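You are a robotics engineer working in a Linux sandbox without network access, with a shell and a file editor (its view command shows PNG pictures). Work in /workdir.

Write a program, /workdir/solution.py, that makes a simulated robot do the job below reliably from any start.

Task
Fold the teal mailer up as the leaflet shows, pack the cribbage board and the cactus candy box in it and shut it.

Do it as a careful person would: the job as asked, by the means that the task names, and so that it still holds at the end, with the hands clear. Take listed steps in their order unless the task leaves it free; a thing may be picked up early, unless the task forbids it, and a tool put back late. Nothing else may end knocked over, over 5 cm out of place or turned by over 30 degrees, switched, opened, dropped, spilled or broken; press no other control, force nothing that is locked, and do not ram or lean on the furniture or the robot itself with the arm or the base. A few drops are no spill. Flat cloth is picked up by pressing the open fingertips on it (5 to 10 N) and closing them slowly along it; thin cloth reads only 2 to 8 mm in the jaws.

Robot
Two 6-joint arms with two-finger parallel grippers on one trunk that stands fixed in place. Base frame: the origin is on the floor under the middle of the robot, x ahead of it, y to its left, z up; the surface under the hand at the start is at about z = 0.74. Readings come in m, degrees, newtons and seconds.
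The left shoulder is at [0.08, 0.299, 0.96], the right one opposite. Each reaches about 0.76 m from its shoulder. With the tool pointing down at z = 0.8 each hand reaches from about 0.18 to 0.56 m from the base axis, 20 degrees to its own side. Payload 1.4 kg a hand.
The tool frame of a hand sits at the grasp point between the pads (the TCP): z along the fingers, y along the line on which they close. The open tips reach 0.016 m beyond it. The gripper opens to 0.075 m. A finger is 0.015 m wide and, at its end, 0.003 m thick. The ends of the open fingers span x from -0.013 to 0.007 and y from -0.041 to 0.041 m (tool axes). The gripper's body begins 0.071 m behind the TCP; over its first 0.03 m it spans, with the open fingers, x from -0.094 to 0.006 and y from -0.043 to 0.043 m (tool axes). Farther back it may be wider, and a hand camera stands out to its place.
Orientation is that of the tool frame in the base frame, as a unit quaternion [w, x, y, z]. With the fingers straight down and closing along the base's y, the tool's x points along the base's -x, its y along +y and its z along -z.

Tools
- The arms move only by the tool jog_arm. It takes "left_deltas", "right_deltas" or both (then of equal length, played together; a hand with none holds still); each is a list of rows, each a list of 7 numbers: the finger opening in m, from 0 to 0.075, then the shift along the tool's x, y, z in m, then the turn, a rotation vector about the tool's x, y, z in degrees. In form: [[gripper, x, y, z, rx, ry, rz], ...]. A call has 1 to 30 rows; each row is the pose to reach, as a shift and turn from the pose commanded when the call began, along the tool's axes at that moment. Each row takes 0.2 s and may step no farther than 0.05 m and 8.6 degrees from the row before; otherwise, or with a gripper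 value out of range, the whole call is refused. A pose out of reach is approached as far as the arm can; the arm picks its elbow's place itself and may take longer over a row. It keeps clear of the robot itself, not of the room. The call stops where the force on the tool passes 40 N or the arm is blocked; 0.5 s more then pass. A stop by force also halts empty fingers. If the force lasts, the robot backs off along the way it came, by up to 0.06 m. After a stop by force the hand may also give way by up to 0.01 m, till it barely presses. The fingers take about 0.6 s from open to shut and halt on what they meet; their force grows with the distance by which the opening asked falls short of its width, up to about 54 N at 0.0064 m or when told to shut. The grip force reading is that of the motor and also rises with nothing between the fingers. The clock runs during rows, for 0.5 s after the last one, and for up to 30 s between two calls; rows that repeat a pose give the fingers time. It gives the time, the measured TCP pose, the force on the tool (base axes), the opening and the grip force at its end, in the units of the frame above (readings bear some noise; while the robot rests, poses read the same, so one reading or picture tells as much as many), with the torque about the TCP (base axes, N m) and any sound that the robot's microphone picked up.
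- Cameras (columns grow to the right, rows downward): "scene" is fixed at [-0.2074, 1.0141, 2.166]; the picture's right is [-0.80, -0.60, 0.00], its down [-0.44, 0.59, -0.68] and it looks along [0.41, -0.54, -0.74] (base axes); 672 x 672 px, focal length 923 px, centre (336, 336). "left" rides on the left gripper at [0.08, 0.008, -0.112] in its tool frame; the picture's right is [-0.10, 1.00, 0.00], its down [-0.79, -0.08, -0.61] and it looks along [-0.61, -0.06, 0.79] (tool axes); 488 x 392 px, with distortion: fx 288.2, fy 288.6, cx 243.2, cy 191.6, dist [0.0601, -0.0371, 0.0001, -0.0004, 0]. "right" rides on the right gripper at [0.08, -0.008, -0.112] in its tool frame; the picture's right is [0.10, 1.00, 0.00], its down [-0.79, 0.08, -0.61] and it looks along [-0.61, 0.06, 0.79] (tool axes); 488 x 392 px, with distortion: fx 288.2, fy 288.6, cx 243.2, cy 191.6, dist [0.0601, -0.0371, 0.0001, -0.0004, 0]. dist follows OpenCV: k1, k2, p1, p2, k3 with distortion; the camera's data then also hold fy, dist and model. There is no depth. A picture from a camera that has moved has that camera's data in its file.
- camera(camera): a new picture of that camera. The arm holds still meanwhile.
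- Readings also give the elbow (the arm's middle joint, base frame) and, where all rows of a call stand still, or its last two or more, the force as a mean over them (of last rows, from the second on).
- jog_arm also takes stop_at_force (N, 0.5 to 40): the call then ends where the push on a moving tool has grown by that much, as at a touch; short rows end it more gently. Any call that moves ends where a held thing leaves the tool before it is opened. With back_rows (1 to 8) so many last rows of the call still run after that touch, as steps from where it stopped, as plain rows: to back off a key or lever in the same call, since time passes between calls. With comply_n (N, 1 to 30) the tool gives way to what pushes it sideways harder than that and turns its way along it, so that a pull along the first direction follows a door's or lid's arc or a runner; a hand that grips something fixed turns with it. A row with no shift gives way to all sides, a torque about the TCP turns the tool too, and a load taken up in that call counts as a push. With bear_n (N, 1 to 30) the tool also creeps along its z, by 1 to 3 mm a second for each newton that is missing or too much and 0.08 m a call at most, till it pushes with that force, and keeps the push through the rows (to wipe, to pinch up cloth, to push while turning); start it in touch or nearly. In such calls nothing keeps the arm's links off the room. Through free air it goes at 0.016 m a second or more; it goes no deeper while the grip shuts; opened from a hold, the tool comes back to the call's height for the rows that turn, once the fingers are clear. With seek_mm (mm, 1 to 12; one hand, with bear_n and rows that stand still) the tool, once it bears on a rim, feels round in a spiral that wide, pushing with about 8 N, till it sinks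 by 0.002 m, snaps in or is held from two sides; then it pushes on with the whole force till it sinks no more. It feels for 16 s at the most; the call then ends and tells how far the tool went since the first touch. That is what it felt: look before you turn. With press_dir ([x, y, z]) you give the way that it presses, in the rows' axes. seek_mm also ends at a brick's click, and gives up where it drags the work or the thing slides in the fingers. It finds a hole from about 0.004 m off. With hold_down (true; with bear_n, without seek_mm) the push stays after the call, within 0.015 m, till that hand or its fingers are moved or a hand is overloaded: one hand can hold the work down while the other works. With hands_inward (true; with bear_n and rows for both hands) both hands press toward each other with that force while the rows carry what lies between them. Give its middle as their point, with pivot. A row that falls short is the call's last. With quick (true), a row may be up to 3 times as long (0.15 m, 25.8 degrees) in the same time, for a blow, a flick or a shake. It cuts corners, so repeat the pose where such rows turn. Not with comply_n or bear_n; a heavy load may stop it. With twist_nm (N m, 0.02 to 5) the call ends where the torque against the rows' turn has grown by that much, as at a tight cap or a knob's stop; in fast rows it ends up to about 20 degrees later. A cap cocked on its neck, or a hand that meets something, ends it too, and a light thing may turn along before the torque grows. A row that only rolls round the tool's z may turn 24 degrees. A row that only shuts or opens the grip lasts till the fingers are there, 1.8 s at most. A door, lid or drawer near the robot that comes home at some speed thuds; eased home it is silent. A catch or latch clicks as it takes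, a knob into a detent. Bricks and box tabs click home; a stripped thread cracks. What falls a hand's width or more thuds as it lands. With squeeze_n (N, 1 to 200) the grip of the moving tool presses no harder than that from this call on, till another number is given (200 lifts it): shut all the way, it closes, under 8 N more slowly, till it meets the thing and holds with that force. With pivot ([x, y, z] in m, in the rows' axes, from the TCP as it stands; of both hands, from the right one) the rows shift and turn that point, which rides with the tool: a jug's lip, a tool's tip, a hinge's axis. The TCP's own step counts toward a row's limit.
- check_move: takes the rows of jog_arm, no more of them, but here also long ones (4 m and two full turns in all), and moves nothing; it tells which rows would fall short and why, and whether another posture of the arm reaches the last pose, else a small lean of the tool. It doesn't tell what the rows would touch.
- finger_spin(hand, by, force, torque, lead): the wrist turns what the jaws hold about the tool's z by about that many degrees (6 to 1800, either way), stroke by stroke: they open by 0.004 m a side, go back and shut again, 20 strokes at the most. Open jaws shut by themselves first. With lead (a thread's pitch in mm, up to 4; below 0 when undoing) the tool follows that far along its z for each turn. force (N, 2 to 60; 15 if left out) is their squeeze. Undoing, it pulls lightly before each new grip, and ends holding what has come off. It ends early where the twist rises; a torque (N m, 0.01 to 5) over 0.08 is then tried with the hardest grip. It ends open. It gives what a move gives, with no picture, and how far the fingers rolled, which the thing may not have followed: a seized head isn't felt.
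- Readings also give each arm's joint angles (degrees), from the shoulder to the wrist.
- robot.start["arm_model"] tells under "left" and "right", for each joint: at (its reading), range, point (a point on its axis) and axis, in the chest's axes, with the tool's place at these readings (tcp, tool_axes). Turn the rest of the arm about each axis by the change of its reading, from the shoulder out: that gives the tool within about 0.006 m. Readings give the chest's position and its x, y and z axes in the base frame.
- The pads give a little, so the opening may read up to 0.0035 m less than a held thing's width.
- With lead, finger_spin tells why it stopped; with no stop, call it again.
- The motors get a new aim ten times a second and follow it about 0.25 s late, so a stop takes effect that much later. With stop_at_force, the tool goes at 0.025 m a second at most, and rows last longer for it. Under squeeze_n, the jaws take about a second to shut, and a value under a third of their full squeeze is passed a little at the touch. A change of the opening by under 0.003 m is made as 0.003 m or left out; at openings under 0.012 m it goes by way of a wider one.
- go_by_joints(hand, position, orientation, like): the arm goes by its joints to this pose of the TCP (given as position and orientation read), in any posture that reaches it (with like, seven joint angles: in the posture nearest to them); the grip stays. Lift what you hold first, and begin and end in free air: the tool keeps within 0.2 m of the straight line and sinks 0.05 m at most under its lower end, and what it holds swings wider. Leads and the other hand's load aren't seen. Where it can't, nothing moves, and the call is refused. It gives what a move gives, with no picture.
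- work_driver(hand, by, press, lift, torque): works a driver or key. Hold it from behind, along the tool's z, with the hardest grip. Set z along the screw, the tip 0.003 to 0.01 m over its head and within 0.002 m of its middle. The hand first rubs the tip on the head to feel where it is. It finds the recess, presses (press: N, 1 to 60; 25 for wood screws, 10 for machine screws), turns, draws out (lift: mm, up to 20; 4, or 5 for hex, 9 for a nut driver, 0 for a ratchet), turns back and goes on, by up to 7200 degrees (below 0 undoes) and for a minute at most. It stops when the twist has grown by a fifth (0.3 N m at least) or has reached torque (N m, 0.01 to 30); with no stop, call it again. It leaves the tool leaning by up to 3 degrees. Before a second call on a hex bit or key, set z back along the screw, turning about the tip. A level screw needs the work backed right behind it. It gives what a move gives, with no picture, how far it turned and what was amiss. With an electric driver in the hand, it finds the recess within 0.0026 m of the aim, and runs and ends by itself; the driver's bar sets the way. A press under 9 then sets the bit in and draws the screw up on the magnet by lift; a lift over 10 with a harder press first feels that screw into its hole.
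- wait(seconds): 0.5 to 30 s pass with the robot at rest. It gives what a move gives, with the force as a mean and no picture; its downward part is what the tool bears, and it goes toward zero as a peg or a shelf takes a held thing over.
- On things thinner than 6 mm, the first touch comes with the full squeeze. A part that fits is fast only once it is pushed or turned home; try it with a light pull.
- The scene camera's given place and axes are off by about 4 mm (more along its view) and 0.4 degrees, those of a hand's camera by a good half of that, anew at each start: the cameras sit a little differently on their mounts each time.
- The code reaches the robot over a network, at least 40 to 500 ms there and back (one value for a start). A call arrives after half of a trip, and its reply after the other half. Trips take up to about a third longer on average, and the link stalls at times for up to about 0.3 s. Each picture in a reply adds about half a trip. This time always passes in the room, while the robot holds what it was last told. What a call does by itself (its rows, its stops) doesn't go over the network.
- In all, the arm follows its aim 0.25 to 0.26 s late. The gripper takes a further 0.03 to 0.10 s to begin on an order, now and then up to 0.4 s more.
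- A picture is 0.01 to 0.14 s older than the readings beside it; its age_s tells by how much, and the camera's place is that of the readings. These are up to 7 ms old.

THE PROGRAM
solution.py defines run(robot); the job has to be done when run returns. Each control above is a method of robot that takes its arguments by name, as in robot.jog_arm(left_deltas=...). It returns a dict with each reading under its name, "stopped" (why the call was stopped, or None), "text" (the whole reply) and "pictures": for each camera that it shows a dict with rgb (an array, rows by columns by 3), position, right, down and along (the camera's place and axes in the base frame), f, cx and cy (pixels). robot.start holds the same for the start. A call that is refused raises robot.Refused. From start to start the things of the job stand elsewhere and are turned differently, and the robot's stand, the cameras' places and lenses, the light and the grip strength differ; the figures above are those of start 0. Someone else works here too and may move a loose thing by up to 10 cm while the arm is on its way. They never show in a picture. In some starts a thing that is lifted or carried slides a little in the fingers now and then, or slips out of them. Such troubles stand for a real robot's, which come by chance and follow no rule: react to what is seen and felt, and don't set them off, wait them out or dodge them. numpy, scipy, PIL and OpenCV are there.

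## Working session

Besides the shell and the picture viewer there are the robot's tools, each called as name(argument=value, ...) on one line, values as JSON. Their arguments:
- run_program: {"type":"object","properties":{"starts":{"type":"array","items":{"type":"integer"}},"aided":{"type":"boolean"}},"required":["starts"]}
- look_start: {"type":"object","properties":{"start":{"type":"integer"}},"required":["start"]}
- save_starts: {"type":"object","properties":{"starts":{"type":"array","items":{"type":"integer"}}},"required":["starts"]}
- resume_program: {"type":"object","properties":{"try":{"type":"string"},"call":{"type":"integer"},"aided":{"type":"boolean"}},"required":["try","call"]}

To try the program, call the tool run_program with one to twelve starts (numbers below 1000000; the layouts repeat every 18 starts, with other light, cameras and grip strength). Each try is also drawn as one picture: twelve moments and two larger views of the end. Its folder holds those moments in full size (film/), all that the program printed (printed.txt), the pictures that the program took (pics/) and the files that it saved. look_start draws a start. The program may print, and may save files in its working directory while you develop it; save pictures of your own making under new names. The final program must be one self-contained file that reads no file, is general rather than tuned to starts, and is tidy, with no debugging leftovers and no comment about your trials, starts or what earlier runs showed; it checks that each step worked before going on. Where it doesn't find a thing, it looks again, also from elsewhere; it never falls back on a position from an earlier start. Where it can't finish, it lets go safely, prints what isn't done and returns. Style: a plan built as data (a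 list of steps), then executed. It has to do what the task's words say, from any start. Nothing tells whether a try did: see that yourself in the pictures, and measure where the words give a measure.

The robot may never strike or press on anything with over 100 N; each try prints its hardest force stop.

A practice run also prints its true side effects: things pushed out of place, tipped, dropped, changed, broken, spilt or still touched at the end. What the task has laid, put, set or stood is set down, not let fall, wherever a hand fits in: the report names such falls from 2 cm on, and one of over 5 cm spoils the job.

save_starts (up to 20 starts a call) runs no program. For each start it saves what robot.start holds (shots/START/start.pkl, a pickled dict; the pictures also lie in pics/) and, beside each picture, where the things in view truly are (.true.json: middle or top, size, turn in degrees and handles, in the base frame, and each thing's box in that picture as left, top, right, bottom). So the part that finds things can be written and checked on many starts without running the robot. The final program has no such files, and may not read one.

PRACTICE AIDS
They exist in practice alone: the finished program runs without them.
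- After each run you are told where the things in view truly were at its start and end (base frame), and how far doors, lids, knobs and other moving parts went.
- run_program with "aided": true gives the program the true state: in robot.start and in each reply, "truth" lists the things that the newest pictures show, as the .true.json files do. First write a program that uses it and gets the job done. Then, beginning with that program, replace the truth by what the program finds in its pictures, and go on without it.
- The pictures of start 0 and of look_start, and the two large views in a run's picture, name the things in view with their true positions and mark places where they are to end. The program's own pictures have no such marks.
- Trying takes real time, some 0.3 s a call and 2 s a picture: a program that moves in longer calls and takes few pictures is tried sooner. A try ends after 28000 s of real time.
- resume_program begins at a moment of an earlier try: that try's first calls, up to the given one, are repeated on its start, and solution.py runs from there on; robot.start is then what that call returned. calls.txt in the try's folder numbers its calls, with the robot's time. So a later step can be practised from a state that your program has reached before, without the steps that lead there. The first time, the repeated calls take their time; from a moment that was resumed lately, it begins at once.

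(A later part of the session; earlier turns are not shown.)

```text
truly, parts that move: teal mailer right inner wall turns from 90 (shut) to 0 (open) degrees: -0 at the start, -0.1 to 1.1 on the way, 1.1 at the end; teal mailer right wall top turns from 90 (shut) to 0 (open) degrees: -0 at the start, -0.1 to 4.9 on the way, 1.1 at the end; teal mailer left front ear turns from 90 (shut) to 0 (open) degrees: -0 at the start, -6.3 to -0 on the way, -0.1 at the end; teal mailer left inner wall turns from 90 (shut) to 0 (open) degrees: -0 at the start, -0 to 0.1 on the way, -0 at the end; teal mailer left wall top turns from 90 (shut) to 0 (open) degrees: -0 at the start, -0.1 to -0 on the way, -0 at the end; teal mailer left outer wall turns from 90 (shut) to 0 (open) degrees: -0 at the start, -0 to 0.9 on the way, 0.5 at the end; teal mailer front wall turns from 90 (shut) to 0 (open) degrees: 0 at the start, 0 to 139.2 on the way, 82.3 at the end; teal mailer left back ear turns from 90 (shut) to 0 (open) degrees: 0 at the start, -0.2 to 0.3 on the way, 0.1 at the end
find the mailer and the items
put the cribbage board aside
  the left hand cannot reach
  the left hand cannot reach
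  the left hand cannot reach
  the left hand cannot reach
put the cribbage board aside
  the left hand cannot reach
put the cribbage board aside
put the cribbage board aside
put the candy box aside
slide the blank into place
slide the blank into place
lift the front wall
lift the front wall
lift the front wall
lift the front wall
  a move was stopped: stopped in row 2 (left hand): the force on the tool passed its limit at 40 N (the readings are from after the stop); the commanded pose is now the measured one
lift the front wall
lift the front wall
raise the front wall
make the front wall stay up
raise the back wall
make the back wall stay up
  the left hand has missed the back wall
  the mailer does not look as it should
  the mailer does not look as it should
  the mailer does not look as it should
fold the right back ear in
  the mailer is not to be seen
  the mailer does not look as it should
  the mailer does not look as it should
  the mailer does not look as it should
fold the right back ear in
  the mailer is not to be seen
  the mailer does not look as it should
  the mailer does not look as it should
  the mailer does not look as it should
fold the right back ear in
  the mailer is not to be seen
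  the mailer does not look as it should
raise the back wall
  the right hand has missed the front wall
raise the back wall
  the right hand has missed the front wall
raise the back wall
  the right hand has missed the front wall
raise the back wall
  the right hand has missed the front wall
not done: raise the back wall; make the back wall stay up; fold the right back ear in; fold the right front ear in; roll the right side wall over; work the right tab into its slot; press the right tab home; fold the left back ear in; fold the left front ear in; roll the left side wall over; work the left tab into its slot; press the left tab home; pack the cribbage board; pack the candy box; fold the lid's left wing in; fold the lid's right wing in; bend the tuck flap; shut the lid

start 105: the program ran to its end; ended at 1042 s after 917 calls; force stops 0; side effects: none; picture: runs/126_start105/film.png
truly, at the start (base frame, m): teal mailer middle [0.363, -0.017, 0.741], turned -108.0 degrees; cribbage board middle [0.577, 0.157, 0.748], turned 6.0 degrees; teal mailer inside top [0.367, -0.018, 0.743], turned -108.0 degrees; cactus candy box middle [0.355, -0.304, 0.749], turned 2.0 degrees; teal mailer right inner wall middle [0.304, -0.196, 0.741], turned to -0.0 degrees (shut 90.0, open 0.0); teal mailer right wall top middle [0.314, -0.163, 0.741], turned to -0.0 degrees (shut 90.0, open 0.0); teal mailer right outer wall middle [0.325, -0.13, 0.741], turned to -0.0 degrees (shut 90.0, open 0.0); teal mailer right front ear middle [0.252, -0.093, 0.741], turned to -0.0 degrees (shut 90.0, open 0.0); teal mailer right back ear middle [0.407, -0.144, 0.741], turned to 0.0 degrees (shut 90.0, open 0.0); teal mailer front wall middle [0.285, 0.01, 0.741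], turned to 0.0 degrees (shut 90.0, open 0.0); teal mailer right lid wing middle [0.487, -0.164, 0.741], turned to 0.0 degrees (shut 90.0, open 0.0); teal mailer back wall middle [0.442, -0.043, 0.741], turned to -0.0 degrees (shut 90.0, open 0.0); teal mailer lid middle [0.519, -0.069, 0.741], turned to -0.0 degrees (shut 90.0, open 0.0); teal mailer left front ear middle [0.32, 0.111, 0.741], turned to -0.0 degrees (shut 90.0, open 0.0); teal mailer left inner wall middle [0.423, 0.163, 0.741], turned to -0.0 degrees (shut 90.0, open 0.0); teal mailer left outer wall middle [0.401, 0.097, 0.741], turned to -0.0 degrees (shut 90.0, open 0.0)
truly, at the end (base frame, m): teal mailer left wall top middle [0.365, 0.128, 0.804], turned to 92.3 degrees (shut 90.0, open 0.0); teal mailer left outer wall middle [0.365, 0.132, 0.773], turned to 89.6 degrees (shut 90.0, open 0.0); teal mailer left lid wing middle [0.366, 0.12, 0.779], turned to 90.1 degrees (shut 90.0, open 0.0); teal mailer left inner wall middle [0.365, 0.125, 0.774], turned to 87.1 degrees (shut 90.0, open 0.0); teal mailer lid middle [0.363, 0.043, 0.802], turned to 91.4 degrees (shut 90.0, open 0.0); teal mailer front wall middle [0.31, 0.045, 0.773], turned to 89.2 degrees (shut 90.0, open 0.0); teal mailer tuck flap middle [0.313, 0.045, 0.772], turned to 88.2 degrees (shut 90.0, open 0.0); teal mailer right wall top middle [0.36, -0.042, 0.805], turned to 90.3 degrees (shut 90.0, open 0.0); teal mailer right outer wall middle [0.36, -0.045, 0.773], turned to 89.6 degrees (shut 90.0, open 0.0); mailer leaflet middle [0.595, -0.424, 0.873], turned -91.0 degrees; teal mailer right inner wall middle [0.36, -0.038, 0.774], turned to 89.0 degrees (shut 90.0, open 0.0); teal mailer back wall middle [0.413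, 0.042, 0.773], turned to 91.2 degrees (shut 90.0, open 0.0); teal mailer right lid wing middle [0.362, -0.033, 0.779], turned to 91.1 degrees (shut 90.0, open 0.0)
truly, parts that move: teal mailer right inner wall turns from 90 (shut) to 0 (open) degrees: -0 at the start, -0.2 to 110 on the way, 89 at the end; teal mailer right wall top turns from 90 (shut) to 0 (open) degrees: -0 at the start, -0 to 91.6 on the way, 90.3 at the end; teal mailer right outer wall turns from 90 (shut) to 0 (open) degrees: -0 at the start, -0 to 90.4 on the way, 89.6 at the end; teal mailer right front ear turns from 90 (shut) to 0 (open) degrees: -0 at the start, -5 to 160 on the way, 89.4 at the end; teal mailer right back ear turns from 90 (shut) to 0 (open) degrees: 0 at the start, -6 to 153.1 on the way, 89.4 at the end; teal mailer front wall turns from 90 (shut) to 0 (open) degrees: 0 at the start, 0 to 138.4 on the way, 89.2 at the end; teal mailer right lid wing turns from 90 (shut) to 0 (open) degrees: 0 at the start, -1.1 to 153.5 on the way, 91.1 at the end; teal mailer back wall turns from 90 (shut) to 0 (open) degrees: -0 at the start, -0 to 138.7 on the way, 91.2 at the end
find the mailer and the items
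put the cribbage board aside
put the candy box aside
slide the blank into place
slide the blank into place
lift the front wall
lift the front wall
lift the front wall
lift the front wall
lift the front wall
raise the front wall
make the front wall stay up
raise the back wall
make the back wall stay up
fold the right back ear in
fold the right front ear in
roll the right side wall over
press the right tab home
fold the left back ear in
fold the left front ear in
roll the left side wall over
press the left tab home
pack the cribbage board
pack the candy box
fold the lid's left wing in
fold the lid's right wing in
bend the tuck flap
shut the lid
the mailer is packed and shut

start 106: the program ran to its end; ended at 1204 s after 1061 calls; force stops 0; side effects: none; picture: runs/126_start106/film.png
truly, at the start (base frame, m): teal mailer middle [0.28, 0.012, 0.741], turned -102.0 degrees; cribbage board middle [0.344, 0.276, 0.748], turned 8.0 degrees; teal mailer inside top [0.284, 0.011, 0.743], turned -102.0 degrees; cactus candy box middle [0.39, -0.255, 0.749], turned 54.0 degrees; teal mailer right back ear middle [0.338, -0.11, 0.741], turned to 0.0 degrees (shut 90.0, open 0.0); teal mailer left wall top middle [0.312, 0.164, 0.741], turned to -0.0 degrees (shut 90.0, open 0.0); teal mailer left inner wall middle [0.318, 0.197, 0.741], turned to -0.0 degrees (shut 90.0, open 0.0); teal mailer right outer wall middle [0.256, -0.105, 0.741], turned to -0.0 degrees (shut 90.0, open 0.0); teal mailer left outer wall middle [0.305, 0.13, 0.741], turned to -0.0 degrees (shut 90.0, open 0.0); teal mailer left back ear middle [0.382, 0.101, 0.741], turned to 0.0 degrees (shut 90.0, open 0.0); teal mailer right wall top middle [0.249, -0.139, 0.741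], turned to -0.0 degrees (shut 90.0, open 0.0); teal mailer right lid wing middle [0.421, -0.119, 0.741], turned to 0.0 degrees (shut 90.0, open 0.0); teal mailer back wall middle [0.362, -0.005, 0.741], turned to -0.0 degrees (shut 90.0, open 0.0); teal mailer right inner wall middle [0.242, -0.173, 0.741], turned to -0.0 degrees (shut 90.0, open 0.0); teal mailer left lid wing middle [0.461, 0.077, 0.741], turned to 0.0 degrees (shut 90.0, open 0.0); teal mailer left front ear middle [0.222, 0.134, 0.741], turned to -0.0 degrees (shut 90.0, open 0.0)
truly, at the end (base frame, m): teal mailer left wall top middle [0.36, 0.141, 0.804], turned to 94.0 degrees (shut 90.0, open 0.0); teal mailer left outer wall middle [0.36, 0.144, 0.773], turned to 89.6 degrees (shut 90.0, open 0.0); teal mailer left lid wing middle [0.362, 0.133, 0.779], turned to 90.1 degrees (shut 90.0, open 0.0); teal mailer left inner wall middle [0.36, 0.137, 0.773], turned to 85.3 degrees (shut 90.0, open 0.0); teal mailer lid middle [0.362, 0.056, 0.802], turned to 91.4 degrees (shut 90.0, open 0.0); teal mailer front wall middle [0.31, 0.055, 0.773], turned to 89.2 degrees (shut 90.0, open 0.0); teal mailer tuck flap middle [0.313, 0.055, 0.772], turned to 88.2 degrees (shut 90.0, open 0.0); teal mailer right wall top middle [0.363, -0.029, 0.805], turned to 89.7 degrees (shut 90.0, open 0.0); mailer leaflet middle [0.597, -0.375, 0.873], turned -89.0 degrees; teal mailer right outer wall middle [0.363, -0.033, 0.773], turned to 89.6 degrees (shut 90.0, open 0.0); teal mailer back wall middle [0.412, 0.057, 0.773], turned to 91.2 degrees (shut 90.0, open 0.0); teal mailer right inner wall middle [0.363, -0.026, 0.774], turned to 89.7 degrees (shut 90.0, open 0.0); teal mailer right lid wing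 middle [0.364, -0.02, 0.779], turned to 93.2 degrees (shut 90.0, open 0.0)
truly, parts that move: teal mailer right back ear turns from 90 (shut) to 0 (open) degrees: 0 at the start, -6.5 to 146 on the way, 89.5 at the end; teal mailer left wall top turns from 90 (shut) to 0 (open) degrees: -0 at the start, -0.1 to 99.4 on the way, 94 at the end; teal mailer left inner wall turns from 90 (shut) to 0 (open) degrees: -0 at the start, -0 to 109.6 on the way, 85.3 at the end; teal mailer right outer wall turns from 90 (shut) to 0 (open) degrees: -0 at the start, -0 to 90.4 on the way, 89.6 at the end; teal mailer left outer wall turns from 90 (shut) to 0 (open) degrees: -0 at the start, -0 to 90.4 on the way, 89.6 at the end; teal mailer left back ear turns from 90 (shut) to 0 (open) degrees: 0 at the start, -5.4 to 152 on the way, 89.5 at the end; teal mailer right wall top turns from 90 (shut) to 0 (open) degrees: -0 at the start, -0 to 91.3 on the way, 89.7 at the end; teal mailer right lid wing turns from 90 (shut) to 0 (open) degrees: 0 at the start, -0.3 to 157.1 on the way, 93.2 at the end
find the mailer and the items
put the cribbage board aside
put the candy box aside
slide the blank into place
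slide the blank into place
lift the front wall
lift the front wall
lift the front wall
lift the front wall
slide the blank into place
lift the front wall
lift the front wall
lift the front wall
raise the front wall
make the front wall stay up
raise the back wall
make the back wall stay up
fold the right back ear in
fold the right front ear in
roll the right side wall over
press the right tab home
fold the left back ear in
fold the left front ear in
roll the left side wall over
press the left tab home
work the left tab into its slot
press the left tab home
pack the cribbage board
pack the candy box
fold the lid's left wing in
fold the lid's right wing in
bend the tuck flap
shut the lid
the mailer is packed and shut

start 107: the program ran to its end; ended at 1039 s after 945 calls; force stops 0; side effects: none; picture: runs/126_start107/film.png
truly, at the start (base frame, m): teal mailer middle [0.255, 0.072, 0.741], turned -85.0 degrees; cribbage board middle [0.471, 0.434, 0.748], turned 82.0 degrees; teal mailer inside top [0.259, 0.072, 0.743], turned -85.0 degrees; cactus candy box middle [0.382, -0.203, 0.749], turned 111.0 degrees; teal mailer right outer wall middle [0.266, -0.048, 0.741], turned to -0.0 degrees (shut 90.0, open 0.0); teal mailer right wall top middle [0.269, -0.082, 0.741], turned to -0.0 degrees (shut 90.0, open 0.0); teal mailer right inner wall middle [0.272, -0.116, 0.741], turned to -0.0 degrees (shut 90.0, open 0.0); teal mailer right back ear middle [0.346, -0.028, 0.741], turned to 0.0 degrees (shut 90.0, open 0.0); teal mailer right front ear middle [0.183, -0.043, 0.741], turned to -0.0 degrees (shut 90.0, open 0.0); teal mailer back wall middle [0.338, 0.08, 0.741], turned to -0.0 degrees (shut 90.0, open 0.0); teal mailer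 front wall middle [0.172, 0.064, 0.741], turned to 0.0 degrees (shut 90.0, open 0.0); teal mailer right lid wing middle [0.428, -0.013, 0.741], turned to 0.0 degrees (shut 90.0, open 0.0); teal mailer lid middle [0.418, 0.087, 0.741], turned to -0.0 degrees (shut 90.0, open 0.0); teal mailer left back ear middle [0.326, 0.187, 0.741], turned to 0.0 degrees (shut 90.0, open 0.0); teal mailer left outer wall middle [0.244, 0.191, 0.741], turned to -0.0 degrees (shut 90.0, open 0.0); teal mailer left front ear middle [0.164, 0.172, 0.741], turned to -0.0 degrees (shut 90.0, open 0.0)
truly, at the end (base frame, m): teal mailer left wall top middle [0.36, 0.135, 0.804], turned to 93.9 degrees (shut 90.0, open 0.0); teal mailer left outer wall middle [0.36, 0.139, 0.773], turned to 89.6 degrees (shut 90.0, open 0.0); teal mailer left lid wing middle [0.362, 0.127, 0.779], turned to 89.8 degrees (shut 90.0, open 0.0); teal mailer left inner wall middle [0.36, 0.132, 0.773], turned to 85.4 degrees (shut 90.0, open 0.0); teal mailer lid middle [0.36, 0.05, 0.802], turned to 91.4 degrees (shut 90.0, open 0.0); mailer leaflet middle [0.585, -0.295, 0.873], turned -90.0 degrees; teal mailer right wall top middle [0.359, -0.035, 0.804], turned to 91.6 degrees (shut 90.0, open 0.0); teal mailer front wall middle [0.308, 0.051, 0.773], turned to 89.2 degrees (shut 90.0, open 0.0); teal mailer tuck flap middle [0.311, 0.051, 0.772], turned to 88.2 degrees (shut 90.0, open 0.0); teal mailer right outer wall middle [0.359, -0.038, 0.773], turned to 89.6 degrees (shut 90.0, open 0.0); teal mailer right inner wall middle [0.359, -0.031, 0.774], turned to 87.8 degrees (shut 90.0, open 0.0); teal mailer right lid wing middle [0.361, -0.026, 0.779], turned to 90.8 degrees (shut 90.0, open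 0.0); teal mailer back wall middle [0.411, 0.05, 0.773], turned to 91.2 degrees (shut 90.0, open 0.0)
truly, parts that move: teal mailer right outer wall turns from 90 (shut) to 0 (open) degrees: -0 at the start, -1.3 to 90.4 on the way, 89.6 at the end; teal mailer right wall top turns from 90 (shut) to 0 (open) degrees: -0 at the start, -0 to 92.8 on the way, 91.6 at the end; teal mailer right inner wall turns from 90 (shut) to 0 (open) degrees: -0 at the start, -0.1 to 109.8 on the way, 87.8 at the end; teal mailer right back ear turns from 90 (shut) to 0 (open) degrees: 0 at the start, -4.1 to 140.7 on the way, 89.4 at the end; teal mailer right front ear turns from 90 (shut) to 0 (open) degrees: -0 at the start, -6.7 to 150.8 on the way, 89.5 at the end; teal mailer back wall turns from 90 (shut) to 0 (open) degrees: -0 at the start, -0 to 137.5 on the way, 91.2 at the end; teal mailer front wall turns from 90 (shut) to 0 (open) degrees: 0 at the start, 0 to 139.7 on the way, 89.2 at the end; teal mailer right lid wing turns from 90 (shut) to 0 (open) degrees: 0 at the start, 0 to 153.3 on the way, 90.8 at the end
find the mailer and the items
put the candy box aside
slide the blank into place
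slide the blank into place
lift the front wall
slide the blank into place
lift the front wall
lift the front wall
lift the front wall
lift the front wall
lift the front wall
raise the front wall
make the front wall stay up
raise the back wall
make the back wall stay up
fold the right back ear in
fold the right front ear in
roll the right side wall over
press the right tab home
fold the left back ear in
fold the left front ear in
roll the left side wall over
press the left tab home
pack the cribbage board
pack the candy box
fold the lid's left wing in
fold the lid's right wing in
bend the tuck flap
shut the lid
the mailer is packed and shut

start 108: the program ran to its end; ended at 1196 s after 1106 calls; force stops 1, the hardest at 40 N; side effects: none; picture: runs/126_start108/film.png
truly, at the start (base frame, m): teal mailer middle [0.438, 0.17, 0.741], turned -80.0 degrees; cribbage board middle [0.697, 0.409, 0.748], turned -89.0 degrees; teal mailer inside top [0.442, 0.171, 0.743], turned -80.0 degrees; cactus candy box middle [0.48, -0.247, 0.749], turned 151.0 degrees; teal mailer left inner wall middle [0.404, 0.356, 0.741], turned to -0.0 degrees (shut 90.0, open 0.0); teal mailer left wall top middle [0.411, 0.322, 0.741], turned to -0.0 degrees (shut 90.0, open 0.0); teal mailer left front ear middle [0.339, 0.261, 0.741], turned to -0.0 degrees (shut 90.0, open 0.0); mailer leaflet middle [0.739, -0.325, 0.873], turned -90.0 degrees; teal mailer left outer wall middle [0.417, 0.288, 0.741], turned to -0.0 degrees (shut 90.0, open 0.0); teal mailer left back ear middle [0.499, 0.29, 0.741], turned to 0.0 degrees (shut 90.0, open 0.0)
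truly, at the end (base frame, m): teal mailer left wall top middle [0.358, 0.14, 0.804], turned to 91.5 degrees (shut 90.0, open 0.0); teal mailer left outer wall middle [0.358, 0.143, 0.773], turned to 89.6 degrees (shut 90.0, open 0.0); teal mailer left lid wing middle [0.359, 0.131, 0.779], turned to 90.4 degrees (shut 90.0, open 0.0); teal mailer left inner wall middle [0.358, 0.136, 0.774], turned to 87.8 degrees (shut 90.0, open 0.0); teal mailer lid middle [0.359, 0.054, 0.802], turned to 91.4 degrees (shut 90.0, open 0.0); teal mailer front wall middle [0.306, 0.054, 0.773], turned to 89.2 degrees (shut 90.0, open 0.0); teal mailer tuck flap middle [0.309, 0.054, 0.772], turned to 88.2 degrees (shut 90.0, open 0.0); teal mailer right wall top middle [0.359, -0.031, 0.805], turned to 90.2 degrees (shut 90.0, open 0.0); teal mailer back wall middle [0.409, 0.055, 0.773], turned to 91.2 degrees (shut 90.0, open 0.0); teal mailer right outer wall middle [0.359, -0.034, 0.773], turned to 89.6 degrees (shut 90.0, open 0.0); teal mailer right inner wall middle [0.359, -0.027, 0.774], turned to 89.1 degrees (shut 90.0, open 0.0)
truly, parts that move: teal mailer left inner wall turns from 90 (shut) to 0 (open) degrees: -0 at the start, -0 to 110.9 on the way, 87.8 at the end; teal mailer left wall top turns from 90 (shut) to 0 (open) degrees: -0 at the start, -0.1 to 99.4 on the way, 91.5 at the end; teal mailer left front ear turns from 90 (shut) to 0 (open) degrees: -0 at the start, -2.7 to 155 on the way, 89.4 at the end; teal mailer left outer wall turns from 90 (shut) to 0 (open) degrees: -0 at the start, -0 to 90.5 on the way, 89.6 at the end; teal mailer left back ear turns from 90 (shut) to 0 (open) degrees: 0 at the start, -12.3 to 149.2 on the way, 89.5 at the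 end; teal mailer front wall turns from 90 (shut) to 0 (open) degrees: 0 at the start, -0.1 to 136.7 on the way, 89.2 at the end; teal mailer back wall turns from 90 (shut) to 0 (open) degrees: -0 at the start, -0.1 to 140.4 on the way, 91.2 at the end; teal mailer left lid wing turns from 90 (shut) to 0 (open) degrees: 0 at the start, 0 to 152.8 on the way, 90.4 at the end
find the mailer and the items
put the cribbage board aside
put the cribbage board aside
put the candy box aside
  a move was stopped: stopped in row 1 (right hand): the held thing left the tool; the commanded pose is now the measured one
  the candy box is not in the hand
slide the blank into place
lift the front wall
  a move was stopped: stopped in row 7 (left hand): the force on the tool passed its limit at 40 N (the readings are from after the stop); the commanded pose is now the measured one
slide the blank into place
lift the front wall
lift the front wall
lift the front wall
lift the front wall
raise the front wall
make the front wall stay up
raise the back wall
make the back wall stay up
fold the right back ear in
fold the right front ear in
roll the right side wall over
press the right tab home
fold the left back ear in
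fold the left front ear in
roll the left side wall over
press the left tab home
pack the cribbage board
  a move was stopped: stopped in row 19 (left hand): the held thing left the tool; the commanded pose is now the measured one
  the cribbage board is not in the hand
put the cribbage board aside
  a move was stopped: stopped in row 4 (left hand): the held thing left the tool; the commanded pose is now the measured one
  the cribbage board is not in the hand
put the cribbage board aside
  a move was stopped: stopped in row 5 (left hand): the held thing left the tool; the commanded pose is now the measured one
  the cribbage board is not in the hand
put the cribbage board aside
pack the cribbage board
pack the candy box
fold the lid's left wing in
fold the lid's right wing in
bend the tuck flap
shut the lid
the mailer is packed and shut

start 109: the program ran to its end; ended at 1172 s after 906 calls; force stops 1, the hardest at 40 N; side effects: none; picture: runs/126_start109/film.png
truly, at the start (base frame, m): teal mailer middle [0.398, -0.004, 0.741], turned -119.0 degrees; cribbage board middle [0.611, 0.167, 0.748], turned 176.0 degrees; teal mailer inside top [0.401, -0.006, 0.743], turned -119.0 degrees; cactus candy box middle [0.41, -0.442, 0.749], turned 29.0 degrees; teal mailer right inner wall middle [0.306, -0.17, 0.741], turned to -0.0 degrees (shut 90.0, open 0.0); teal mailer right wall top middle [0.323, -0.14, 0.741], turned to -0.0 degrees (shut 90.0, open 0.0); teal mailer right outer wall middle [0.34, -0.109, 0.741], turned to -0.0 degrees (shut 90.0, open 0.0); teal mailer right back ear middle [0.417, -0.138, 0.741], turned to 0.0 degrees (shut 90.0, open 0.0); teal mailer right lid wing middle [0.493, -0.172, 0.741], turned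 to 0.0 degrees (shut 90.0, open 0.0); teal mailer right front ear middle [0.274, -0.059, 0.741], turned to -0.0 degrees (shut 90.0, open 0.0); teal mailer back wall middle [0.471, -0.045, 0.741], turned to -0.0 degrees (shut 90.0, open 0.0); teal mailer lid middle [0.542, -0.084, 0.741], turned to -0.0 degrees (shut 90.0, open 0.0); teal mailer front wall middle [0.325, 0.036, 0.741], turned to 0.0 degrees (shut 90.0, open 0.0); teal mailer tuck flap middle [0.61, -0.122, 0.741], turned to -0.0 degrees (shut 90.0, open 0.0); teal mailer left back ear middle [0.521, 0.05, 0.741], turned to 0.0 degrees (shut 90.0, open 0.0); teal mailer left outer wall middle [0.456, 0.101, 0.741], turned to -0.0 degrees (shut 90.0, open 0.0)
truly, at the end (base frame, m): teal mailer left wall top middle [0.365, 0.126, 0.804], turned to 90.7 degrees (shut 90.0, open 0.0); teal mailer left outer wall middle [0.366, 0.129, 0.773], turned to 89.6 degrees (shut 90.0, open 0.0); teal mailer left lid wing middle [0.367, 0.118, 0.779], turned to 89.1 degrees (shut 90.0, open 0.0); teal mailer left inner wall middle [0.365, 0.122, 0.774], turned to 88.6 degrees (shut 90.0, open 0.0); teal mailer lid middle [0.364, 0.041, 0.802], turned to 91.4 degrees (shut 90.0, open 0.0); teal mailer front wall middle [0.312, 0.042, 0.773], turned to 89.2 degrees (shut 90.0, open 0.0); teal mailer tuck flap middle [0.315, 0.042, 0.772], turned to 88.2 degrees (shut 90.0, open 0.0); teal mailer right wall top middle [0.362, -0.044, 0.805], turned to 89.8 degrees (shut 90.0, open 0.0); teal mailer right outer wall middle [0.362, -0.048, 0.773], turned to 89.6 degrees (shut 90.0, open 0.0); teal mailer right inner wall middle [0.362, -0.041, 0.774], turned to 89.6 degrees (shut 90.0, open 0.0); teal mailer right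 lid wing middle [0.364, -0.036, 0.779], turned to 89.5 degrees (shut 90.0, open 0.0); teal mailer back wall middle [0.415, 0.04, 0.773], turned to 91.2 degrees (shut 90.0, open 0.0); mailer leaflet middle [0.694, -0.424, 0.873], turned -83.0 degrees
truly, parts that move: teal mailer right inner wall turns from 90 (shut) to 0 (open) degrees: -0 at the start, -0.1 to 110.1 on the way, 89.6 at the end; teal mailer right wall top turns from 90 (shut) to 0 (open) degrees: -0 at the start, -0 to 91.8 on the way, 89.8 at the end; teal mailer right outer wall turns from 90 (shut) to 0 (open) degrees: -0 at the start, -0.2 to 90.4 on the way, 89.6 at the end; teal mailer right back ear turns from 90 (shut) to 0 (open) degrees: 0 at the start, -6.7 to 146 on the way, 89.4 at the end; teal mailer right lid wing turns from 90 (shut) to 0 (open) degrees: 0 at the start, -0.8 to 150.9 on the way, 89.5 at the end; teal mailer right front ear turns from 90 (shut) to 0 (open) degrees: -0 at the start, -3.3 to 154.4 on the way, 89.4 at the end; teal mailer back wall turns from 90 (shut) to 0 (open) degrees: -0 at the start, -0 to 139.1 on the way, 91.2 at the end; teal mailer lid turns from 90 (shut) to 0 (open) degrees: -0 at the start, -3.9 to 91.5 on the way, 91.4 at the end
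find the mailer and the items
put the cribbage board aside
slide the blank into place
slide the blank into place
lift the front wall
  a move was stopped: stopped in row 6 (left hand): the force on the tool passed its limit at 40 N (the readings are from after the stop); the commanded pose is now the measured one
lift the front wall
lift the front wall
lift the front wall
lift the front wall
raise the front wall
make the front wall stay up
raise the back wall
make the back wall stay up
fold the right back ear in
fold the right front ear in
roll the right side wall over
press the right tab home
fold the left back ear in
fold the left front ear in
roll the left side wall over
press the left tab home
pack the cribbage board
pack the candy box
fold the lid's left wing in
fold the lid's right wing in
bend the tuck flap
shut the lid
the mailer is packed and shut

start 110: the program ran to its end; ended at 1086 s after 846 calls; force stops 0; side effects: none; picture: runs/126_start110/film.png
truly, at the start (base frame, m): teal mailer middle [0.257, 0.151, 0.741], turned -120.0 degrees; cribbage board middle [0.412, 0.395, 0.748], turned 127.0 degrees; teal mailer inside top [0.261, 0.149, 0.743], turned -120.0 degrees; cactus candy box middle [0.369, -0.272, 0.749], turned -40.0 degrees; teal mailer right back ear middle [0.274, 0.017, 0.741], turned to 0.0 degrees (shut 90.0, open 0.0); teal mailer right lid wing middle [0.349, -0.018, 0.741], turned to 0.0 degrees (shut 90.0, open 0.0); teal mailer right outer wall middle [0.197, 0.047, 0.741], turned to -0.0 degrees (shut 90.0, open 0.0); teal mailer right wall top middle [0.18, 0.016, 0.741], turned to -0.0 degrees (shut 90.0, open 0.0); teal mailer right inner wall middle [0.163, -0.013, 0.741], turned to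 -0.0 degrees (shut 90.0, open 0.0); teal mailer back wall middle [0.329, 0.109, 0.741], turned to -0.0 degrees (shut 90.0, open 0.0); teal mailer lid middle [0.4, 0.068, 0.741], turned to -0.0 degrees (shut 90.0, open 0.0); teal mailer tuck flap middle [0.467, 0.03, 0.741], turned to -0.0 degrees (shut 90.0, open 0.0); teal mailer front wall middle [0.186, 0.192, 0.741], turned to 0.0 degrees (shut 90.0, open 0.0); teal mailer left back ear middle [0.382, 0.203, 0.741], turned to 0.0 degrees (shut 90.0, open 0.0); teal mailer left lid wing middle [0.449, 0.155, 0.741], turned to 0.0 degrees (shut 90.0, open 0.0); teal mailer left outer wall middle [0.317, 0.254, 0.741], turned to -0.0 degrees (shut 90.0, open 0.0)
truly, at the end (base frame, m): teal mailer left wall top middle [0.357, 0.134, 0.804], turned to 91.4 degrees (shut 90.0, open 0.0); teal mailer left outer wall middle [0.357, 0.137, 0.773], turned to 89.6 degrees (shut 90.0, open 0.0); teal mailer left lid wing middle [0.358, 0.125, 0.779], turned to 90.4 degrees (shut 90.0, open 0.0); teal mailer left inner wall middle [0.357, 0.13, 0.774], turned to 87.9 degrees (shut 90.0, open 0.0); teal mailer lid middle [0.356, 0.048, 0.802], turned to 91.4 degrees (shut 90.0, open 0.0); teal mailer front wall middle [0.303, 0.05, 0.773], turned to 89.2 degrees (shut 90.0, open 0.0); teal mailer tuck flap middle [0.306, 0.049, 0.772], turned to 88.2 degrees (shut 90.0, open 0.0); teal mailer right wall top middle [0.353, -0.037, 0.804], turned to 93.3 degrees (shut 90.0, open 0.0); mailer leaflet middle [0.589, -0.275, 0.873], turned -90.0 degrees; teal mailer right outer wall middle [0.353, -0.04, 0.773], turned to 89.6 degrees (shut 90.0, open 0.0); teal mailer right inner wall middle [0.354, -0.033, 0.773], turned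 to 86.0 degrees (shut 90.0, open 0.0); teal mailer back wall middle [0.406, 0.047, 0.773], turned to 91.2 degrees (shut 90.0, open 0.0); teal mailer right lid wing middle [0.355, -0.028, 0.779], turned to 90.8 degrees (shut 90.0, open 0.0)
truly, parts that move: teal mailer right back ear turns from 90 (shut) to 0 (open) degrees: 0 at the start, -4.1 to 150.5 on the way, 89.4 at the end; teal mailer right lid wing turns from 90 (shut) to 0 (open) degrees: 0 at the start, -0.7 to 152.9 on the way, 90.8 at the end; teal mailer right outer wall turns from 90 (shut) to 0 (open) degrees: -0 at the start, -0 to 90.4 on the way, 89.6 at the end; teal mailer right wall top turns from 90 (shut) to 0 (open) degrees: -0 at the start, -0 to 94.9 on the way, 93.3 at the end; teal mailer right inner wall turns from 90 (shut) to 0 (open) degrees: -0 at the start, -0.1 to 108.3 on the way, 86 at the end; teal mailer back wall turns from 90 (shut) to 0 (open) degrees: -0 at the start, -0 to 137.5 on the way, 91.2 at the end; teal mailer lid turns from 90 (shut) to 0 (open) degrees: -0 at the start, -4.5 to 91.5 on the way, 91.4 at the end; teal mailer tuck flap turns from 90 (shut) to 0 (open) degrees: -0 at the start, -0 to 128.1 on the way, 88.2 at the end
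find the mailer and the items
put the candy box aside
slide the blank into place
slide the blank into place
lift the front wall
lift the front wall
lift the front wall
lift the front wall
raise the front wall
make the front wall stay up
raise the back wall
make the back wall stay up
fold the right back ear in
fold the right front ear in
roll the right side wall over
press the right tab home
fold the left back ear in
fold the left front ear in
roll the left side wall over
press the left tab home
pack the cribbage board
pack the candy box
fold the lid's left wing in
fold the lid's right wing in
bend the tuck flap
shut the lid
the mailer is packed and shut

start 111: the program ran to its end; ended at 1115 s after 1057 calls; force stops 0; side effects: none; picture: runs/126_start111/film.png
truly, at the start (base frame, m): teal mailer middle [0.34, 0.192, 0.741], turned -153.0 degrees; cribbage board middle [0.514, 0.361, 0.748], turned -156.0 degrees; teal mailer inside top [0.342, 0.188, 0.743], turned -153.0 degrees; cactus candy box middle [0.281, -0.259, 0.749], turned 154.0 degrees; teal mailer right lid wing middle [0.325, 0.0, 0.741], turned to 0.0 degrees (shut 90.0, open 0.0); teal mailer right back ear middle [0.281, 0.071, 0.741], turned to 0.0 degrees (shut 90.0, open 0.0); teal mailer right wall top middle [0.202, 0.122, 0.741], turned to -0.0 degrees (shut 90.0, open 0.0); teal mailer right inner wall middle [0.171, 0.107, 0.741], turned to -0.0 degrees (shut 90.0, open 0.0); teal mailer lid middle [0.414, 0.045, 0.741], turned to -0.0 degrees (shut 90.0, open 0.0); teal mailer right outer wall middle [0.233, 0.138, 0.741], turned to -0.0 degrees (shut 90.0, open 0.0); teal mailer back wall middle [0.377, 0.118, 0.741], turned to -0.0 degrees (shut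 90.0, open 0.0); teal mailer tuck flap middle [0.449, -0.024, 0.741], turned to -0.0 degrees (shut 90.0, open 0.0); teal mailer front wall middle [0.302, 0.266, 0.741], turned to 0.0 degrees (shut 90.0, open 0.0); teal mailer left front ear middle [0.399, 0.313, 0.741], turned to -0.0 degrees (shut 90.0, open 0.0); teal mailer right front ear middle [0.207, 0.216, 0.741], turned to -0.0 degrees (shut 90.0, open 0.0); teal mailer left outer wall middle [0.447, 0.246, 0.741], turned to -0.0 degrees (shut 90.0, open 0.0)
truly, at the end (base frame, m): teal mailer left wall top middle [0.369, 0.142, 0.804], turned to 93.1 degrees (shut 90.0, open 0.0); teal mailer left outer wall middle [0.369, 0.145, 0.773], turned to 89.6 degrees (shut 90.0, open 0.0); teal mailer left lid wing middle [0.37, 0.134, 0.779], turned to 89.7 degrees (shut 90.0, open 0.0); teal mailer left inner wall middle [0.369, 0.138, 0.773], turned to 86.2 degrees (shut 90.0, open 0.0); teal mailer lid middle [0.368, 0.057, 0.802], turned to 91.4 degrees (shut 90.0, open 0.0); teal mailer front wall middle [0.315, 0.058, 0.773], turned to 89.2 degrees (shut 90.0, open 0.0); teal mailer tuck flap middle [0.318, 0.058, 0.772], turned to 88.2 degrees (shut 90.0, open 0.0); mailer leaflet middle [0.583, -0.388, 0.873], turned -86.0 degrees; teal mailer right wall top middle [0.365, -0.029, 0.804], turned to 91.0 degrees (shut 90.0, open 0.0); teal mailer back wall middle [0.418, 0.056, 0.773], turned to 91.2 degrees (shut 90.0, open 0.0); teal mailer right outer wall middle [0.365, -0.032, 0.773], turned to 89.6 degrees (shut 90.0, open 0.0); teal mailer right inner wall middle [0.366, -0.025, 0.774], turned to 88.4 degrees (shut 90.0, open 0.0); teal mailer right lid wing middle [0.367, -0.02, 0.779], turned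 to 90.9 degrees (shut 90.0, open 0.0)
truly, parts that move: teal mailer right lid wing turns from 90 (shut) to 0 (open) degrees: 0 at the start, -0.7 to 153.7 on the way, 90.9 at the end; teal mailer right back ear turns from 90 (shut) to 0 (open) degrees: 0 at the start, -6.1 to 151.8 on the way, 89.4 at the end; teal mailer right wall top turns from 90 (shut) to 0 (open) degrees: -0 at the start, -0.8 to 93 on the way, 91 at the end; teal mailer right inner wall turns from 90 (shut) to 0 (open) degrees: -0 at the start, -0.6 to 113 on the way, 88.4 at the end; teal mailer lid turns from 90 (shut) to 0 (open) degrees: -0 at the start, -4.4 to 91.5 on the way, 91.4 at the end; teal mailer right outer wall turns from 90 (shut) to 0 (open) degrees: -0 at the start, -0.9 to 90.9 on the way, 89.6 at the end; teal mailer back wall turns from 90 (shut) to 0 (open) degrees: -0 at the start, -0 to 138.8 on the way, 91.2 at the end; teal mailer tuck flap turns from 90 (shut) to 0 (open) degrees: -0 at the start, -0 to 129.3 on the way, 88.2 at the end
find the mailer and the items
put the cribbage board aside
  a move was stopped: stopped in row 5 (left hand): the held thing left the tool; the commanded pose is now the measured one
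  the cribbage board is not in the hand
put the candy box aside
slide the blank into place
slide the blank into place
lift the front wall
lift the front wall
lift the front wall
lift the front wall
lift the front wall
lift the front wall
raise the front wall
make the front wall stay up
raise the back wall
make the back wall stay up
fold the right back ear in
fold the right front ear in
roll the right side wall over
press the right tab home
fold the left back ear in
fold the left front ear in
roll the left side wall over
press the left tab home
pack the cribbage board
  a move was stopped: stopped in row 5 (left hand): the held thing left the tool; the commanded pose is now the measured one
  the cribbage board is not in the hand
pack the cribbage board
pack the candy box
  a move was stopped: stopped in row 6 (right hand): the held thing left the tool; the commanded pose is now the measured one
  the candy box is not in the hand
put the candy box aside
pack the candy box
fold the lid's left wing in
fold the lid's right wing in
bend the tuck flap
shut the lid
the mailer is packed and shut
```

View /workdir/runs/126_start100/film.png

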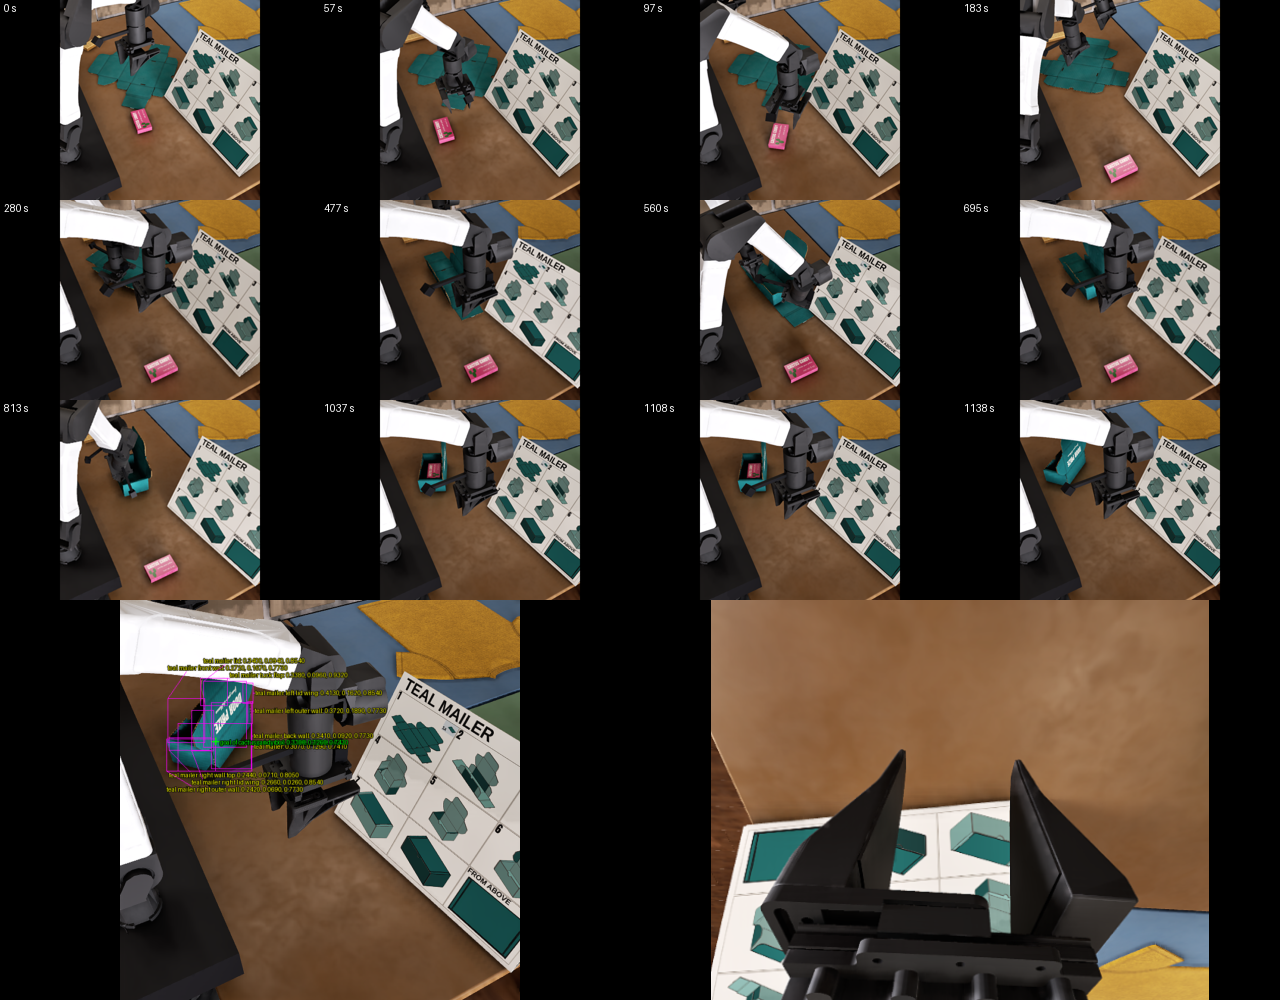

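View /workdir/runs/126_start103/film.png

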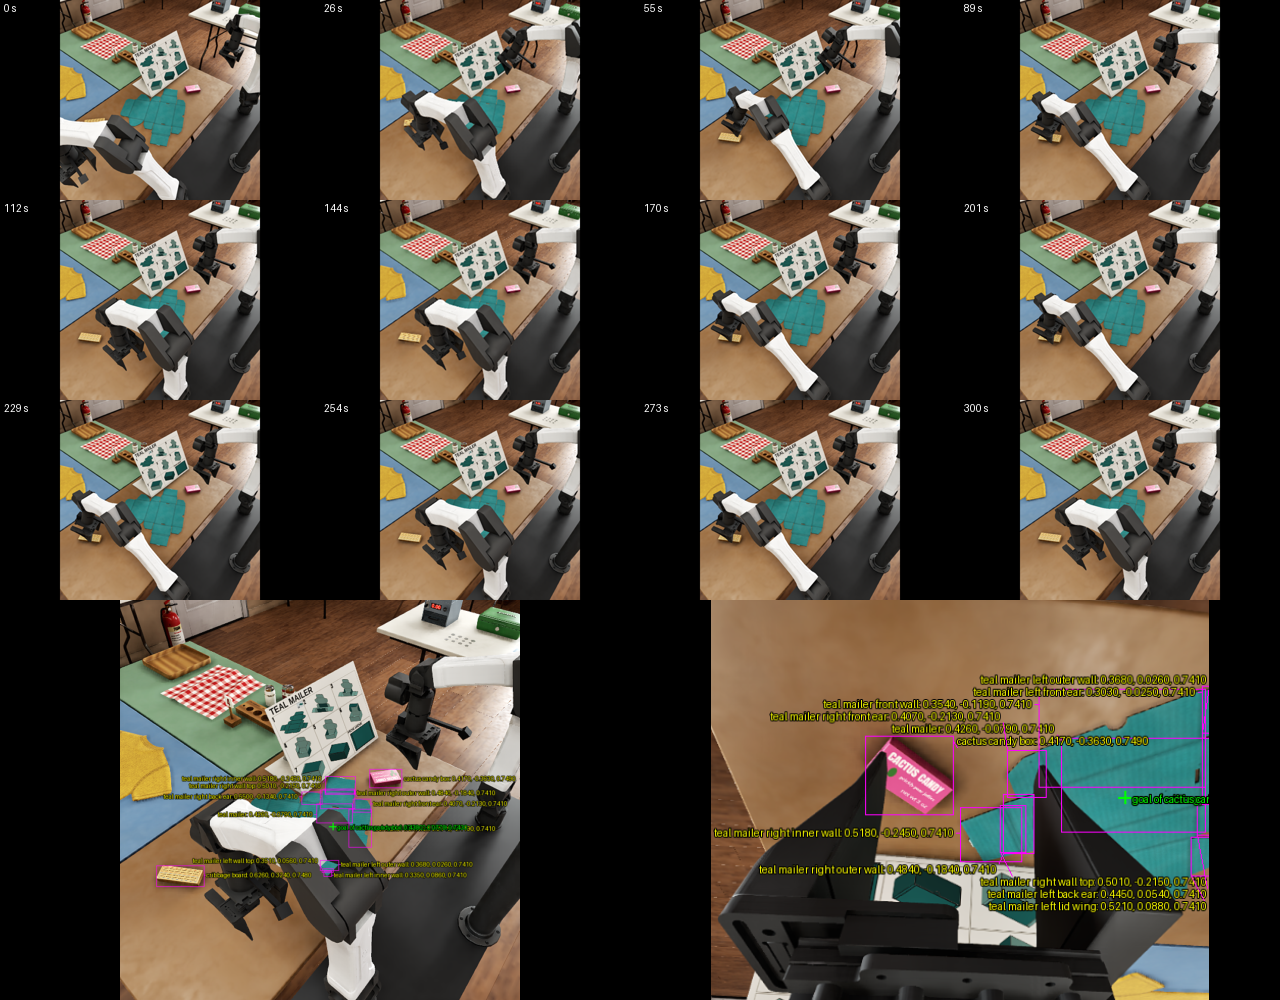

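View /workdir/runs/126_start104/film.png

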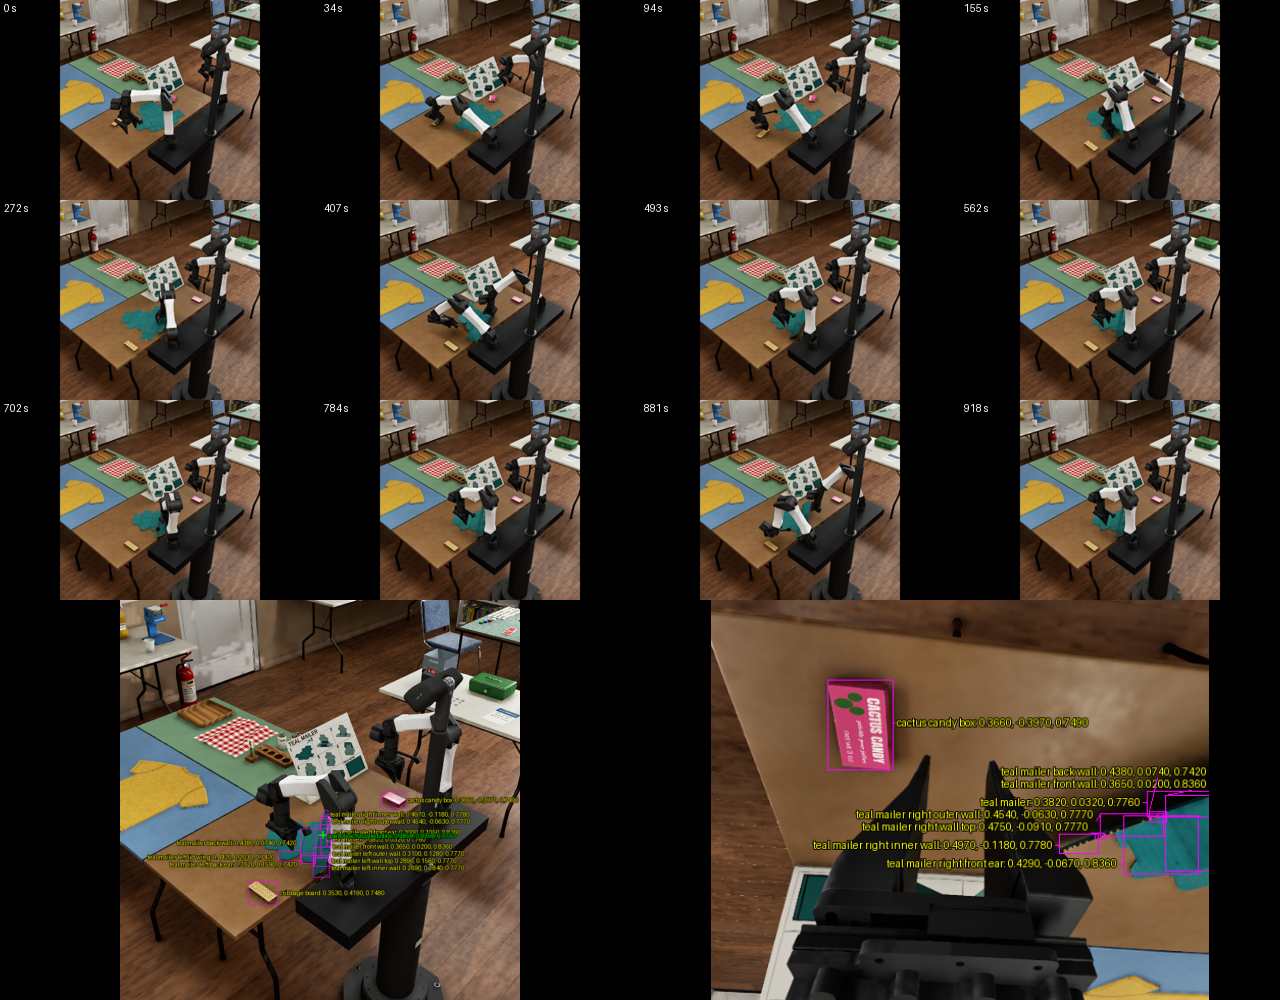

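```bash
cd /workdir; wc -l src/p*.py; cat src/build.py; ls src; cat src/p5.py
```

```text
   306 src/p1.py
   338 src/p2.py
   588 src/p3.py
   953 src/p4.py
   111 src/p5.py
  2296 total
import sys
s=''.join(open(f'/workdir/src/p{k}.py').read() for k in(1,2,3,4,5))
if sys.argv[1:]:
    s+=open('/workdir/src/devwrap.py').read()
    if len(sys.argv)>2: s+=f'DEV.update({sys.argv[2]})\n'
    if len(sys.argv)>3: s+=open(sys.argv[3]).read()
compile(s,'solution.py','exec'); open('/workdir/solution.py','w').write(s); print(len(s.splitlines()),'lines')
build.py
devwrap.py
dry.py
ed.py
h_fix.py
h_pinch.py
h_press.py
h_probe.py
h_tab.py
p1.py
p2.py
p3.py
p4.py
p5.py
replay.py
t_mask.py
t_survey.py


# ------------------------------------------------------------------------------------------------------------- the plan

Step = namedtuple('Step', 'name action test tries', defaults=[5])


def stands(crease, angle, slack=0):
    """The test that a crease has got to an angle and has since not sunk below it by more than `slack`."""
    def test(job):
        if job.angles[crease] >= angle:
            job.done.add((crease, angle))
        return (crease, angle) in job.done and job.angles[crease] >= angle - slack

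    return test


def item_step(words, name, action, test):
    return Step(words.format(name), lambda job: action(job, job.items[name]), lambda job: test(job, job.items[name]), 8)


def side_step(words, side, action, test):
    return Step(words, lambda job: action(job, side), lambda job: test(job, side), 6)


def side_steps(side, name):
    def ear(wall):
        folded = stands(f'{name} {wall} ear', 76, 8)
        return Step(f'fold the {name} {wall} ear in', lambda job: fold_ear(job, side, wall),
                    lambda job: is_rolled(job, side) or folded(job))

    return [ear('back'), ear('front'), side_step(f'roll the {name} side wall over', side, roll_side, is_rolled),
            side_step(f'work the {name} tab into its slot', side, seat_tab, is_seated),
            side_step(f'press the {name} tab home', side, press_tab, is_pressed)]


ITEMS = 'cribbage board', 'candy box'
PLAN = [
    Step('find the mailer and the items', survey, lambda job: 'survey' in job.done, 2),
    *(item_step('put the {} aside', name, put_aside, is_aside) for name in ITEMS),
    Step('slide the blank into place', slide_blank, is_in_place, 16),
    Step('lift the front wall', pinch_front_wall, stands('front', 40), 30),
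    Step('raise the front wall', raise_front_wall, stands('front', 52)),
    Step('make the front wall stay up', set_front_wall, stands('front', 72, 14)),
    Step('raise the back wall', raise_back_wall, stands('back', 38)),
    Step('make the back wall stay up', set_back_wall, stands('back', 70, 14)),
    *side_steps(1, 'right'),
    *side_steps(-1, 'left'),
    *(item_step('pack the {}', name, pack, lambda job, item: item.packed) for name in ITEMS),
    Step("fold the lid's left wing in", lambda job: fold_wing(job, -1), stands('left wing', 80)),
    Step("fold the lid's right wing in", lambda job: fold_wing(job, 1), stands('right wing', 80)),
    Step('bend the tuck flap', crease_flap, stands('flap', 45)),
    Step('shut the lid', shut_lid, stands('lid', 84)),
]


def clear_hands(job):
    """Sets down what the hands hold, lets go of the mailer and takes the hands away."""
    for hand in sorted(job.hands.values(), key=lambda hand: bool(hand.grip)):
        hand.go(hand.at(), force=NO_FORCE, torque=NO_FORCE, base=ROOM, learn=False)
        if hand.load:
            item, grasp = hand.load
            check_held(hand, item)
            hand.travel(shift(35 * Z) @ grasp, base=item.pose)
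            set_down(hand, item.pose)
        elif hand.grip:
            let_go(hand)
        elif hand.at()[2, 3] < TABLE + 150:
            hand.go(gap=max(hand.gap, min(hand.opening + 25, 75) * (hand.opening > 1)), hold=2)
            hand.go(drawn_back(hand.goal(), 70), speed=15)
    for hand in job.hands.values():
        rest(hand)


def recover(job):
    """Clears the hands and finds out how the mailer is now."""
    clear_hands(job)
    job.estimate.move_box(10, 5)
    unsure = [crease for crease in CREASES if job.estimate.doubt(crease) > 20]
    job.inspect((job.left, job.right, None), *({crease: (angle, 12) for crease in unsure} for angle in (0, 30, 60, 90)))


def work(job):
    """Always does the first step whose result is missing. Returns the steps that are left when one keeps failing."""
    tries = dict.fromkeys(PLAN, 0)
    while step := next((step for step in PLAN if not step.test(job)), None):
        if tries[step] == step.tries:
            break
        tries[step] += 1
        print(step.name)
        try:
            step.action(job)
        except Trouble as trouble:
            print(f'  {trouble}')
            attempt(recover, job)
    return PLAN[PLAN.index(step):] if step else []


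def attempt(action, job):
    for _ in range(3):
        try:
            return action(job)
        except Trouble as trouble:
            print(f'  {trouble}')


def run(robot):
    job = Job(robot)
    left = work(job)
    attempt(clear_hands, job)
    print('not done: ' + '; '.join(step.name for step in left) if left else 'the mailer is packed and shut')
```

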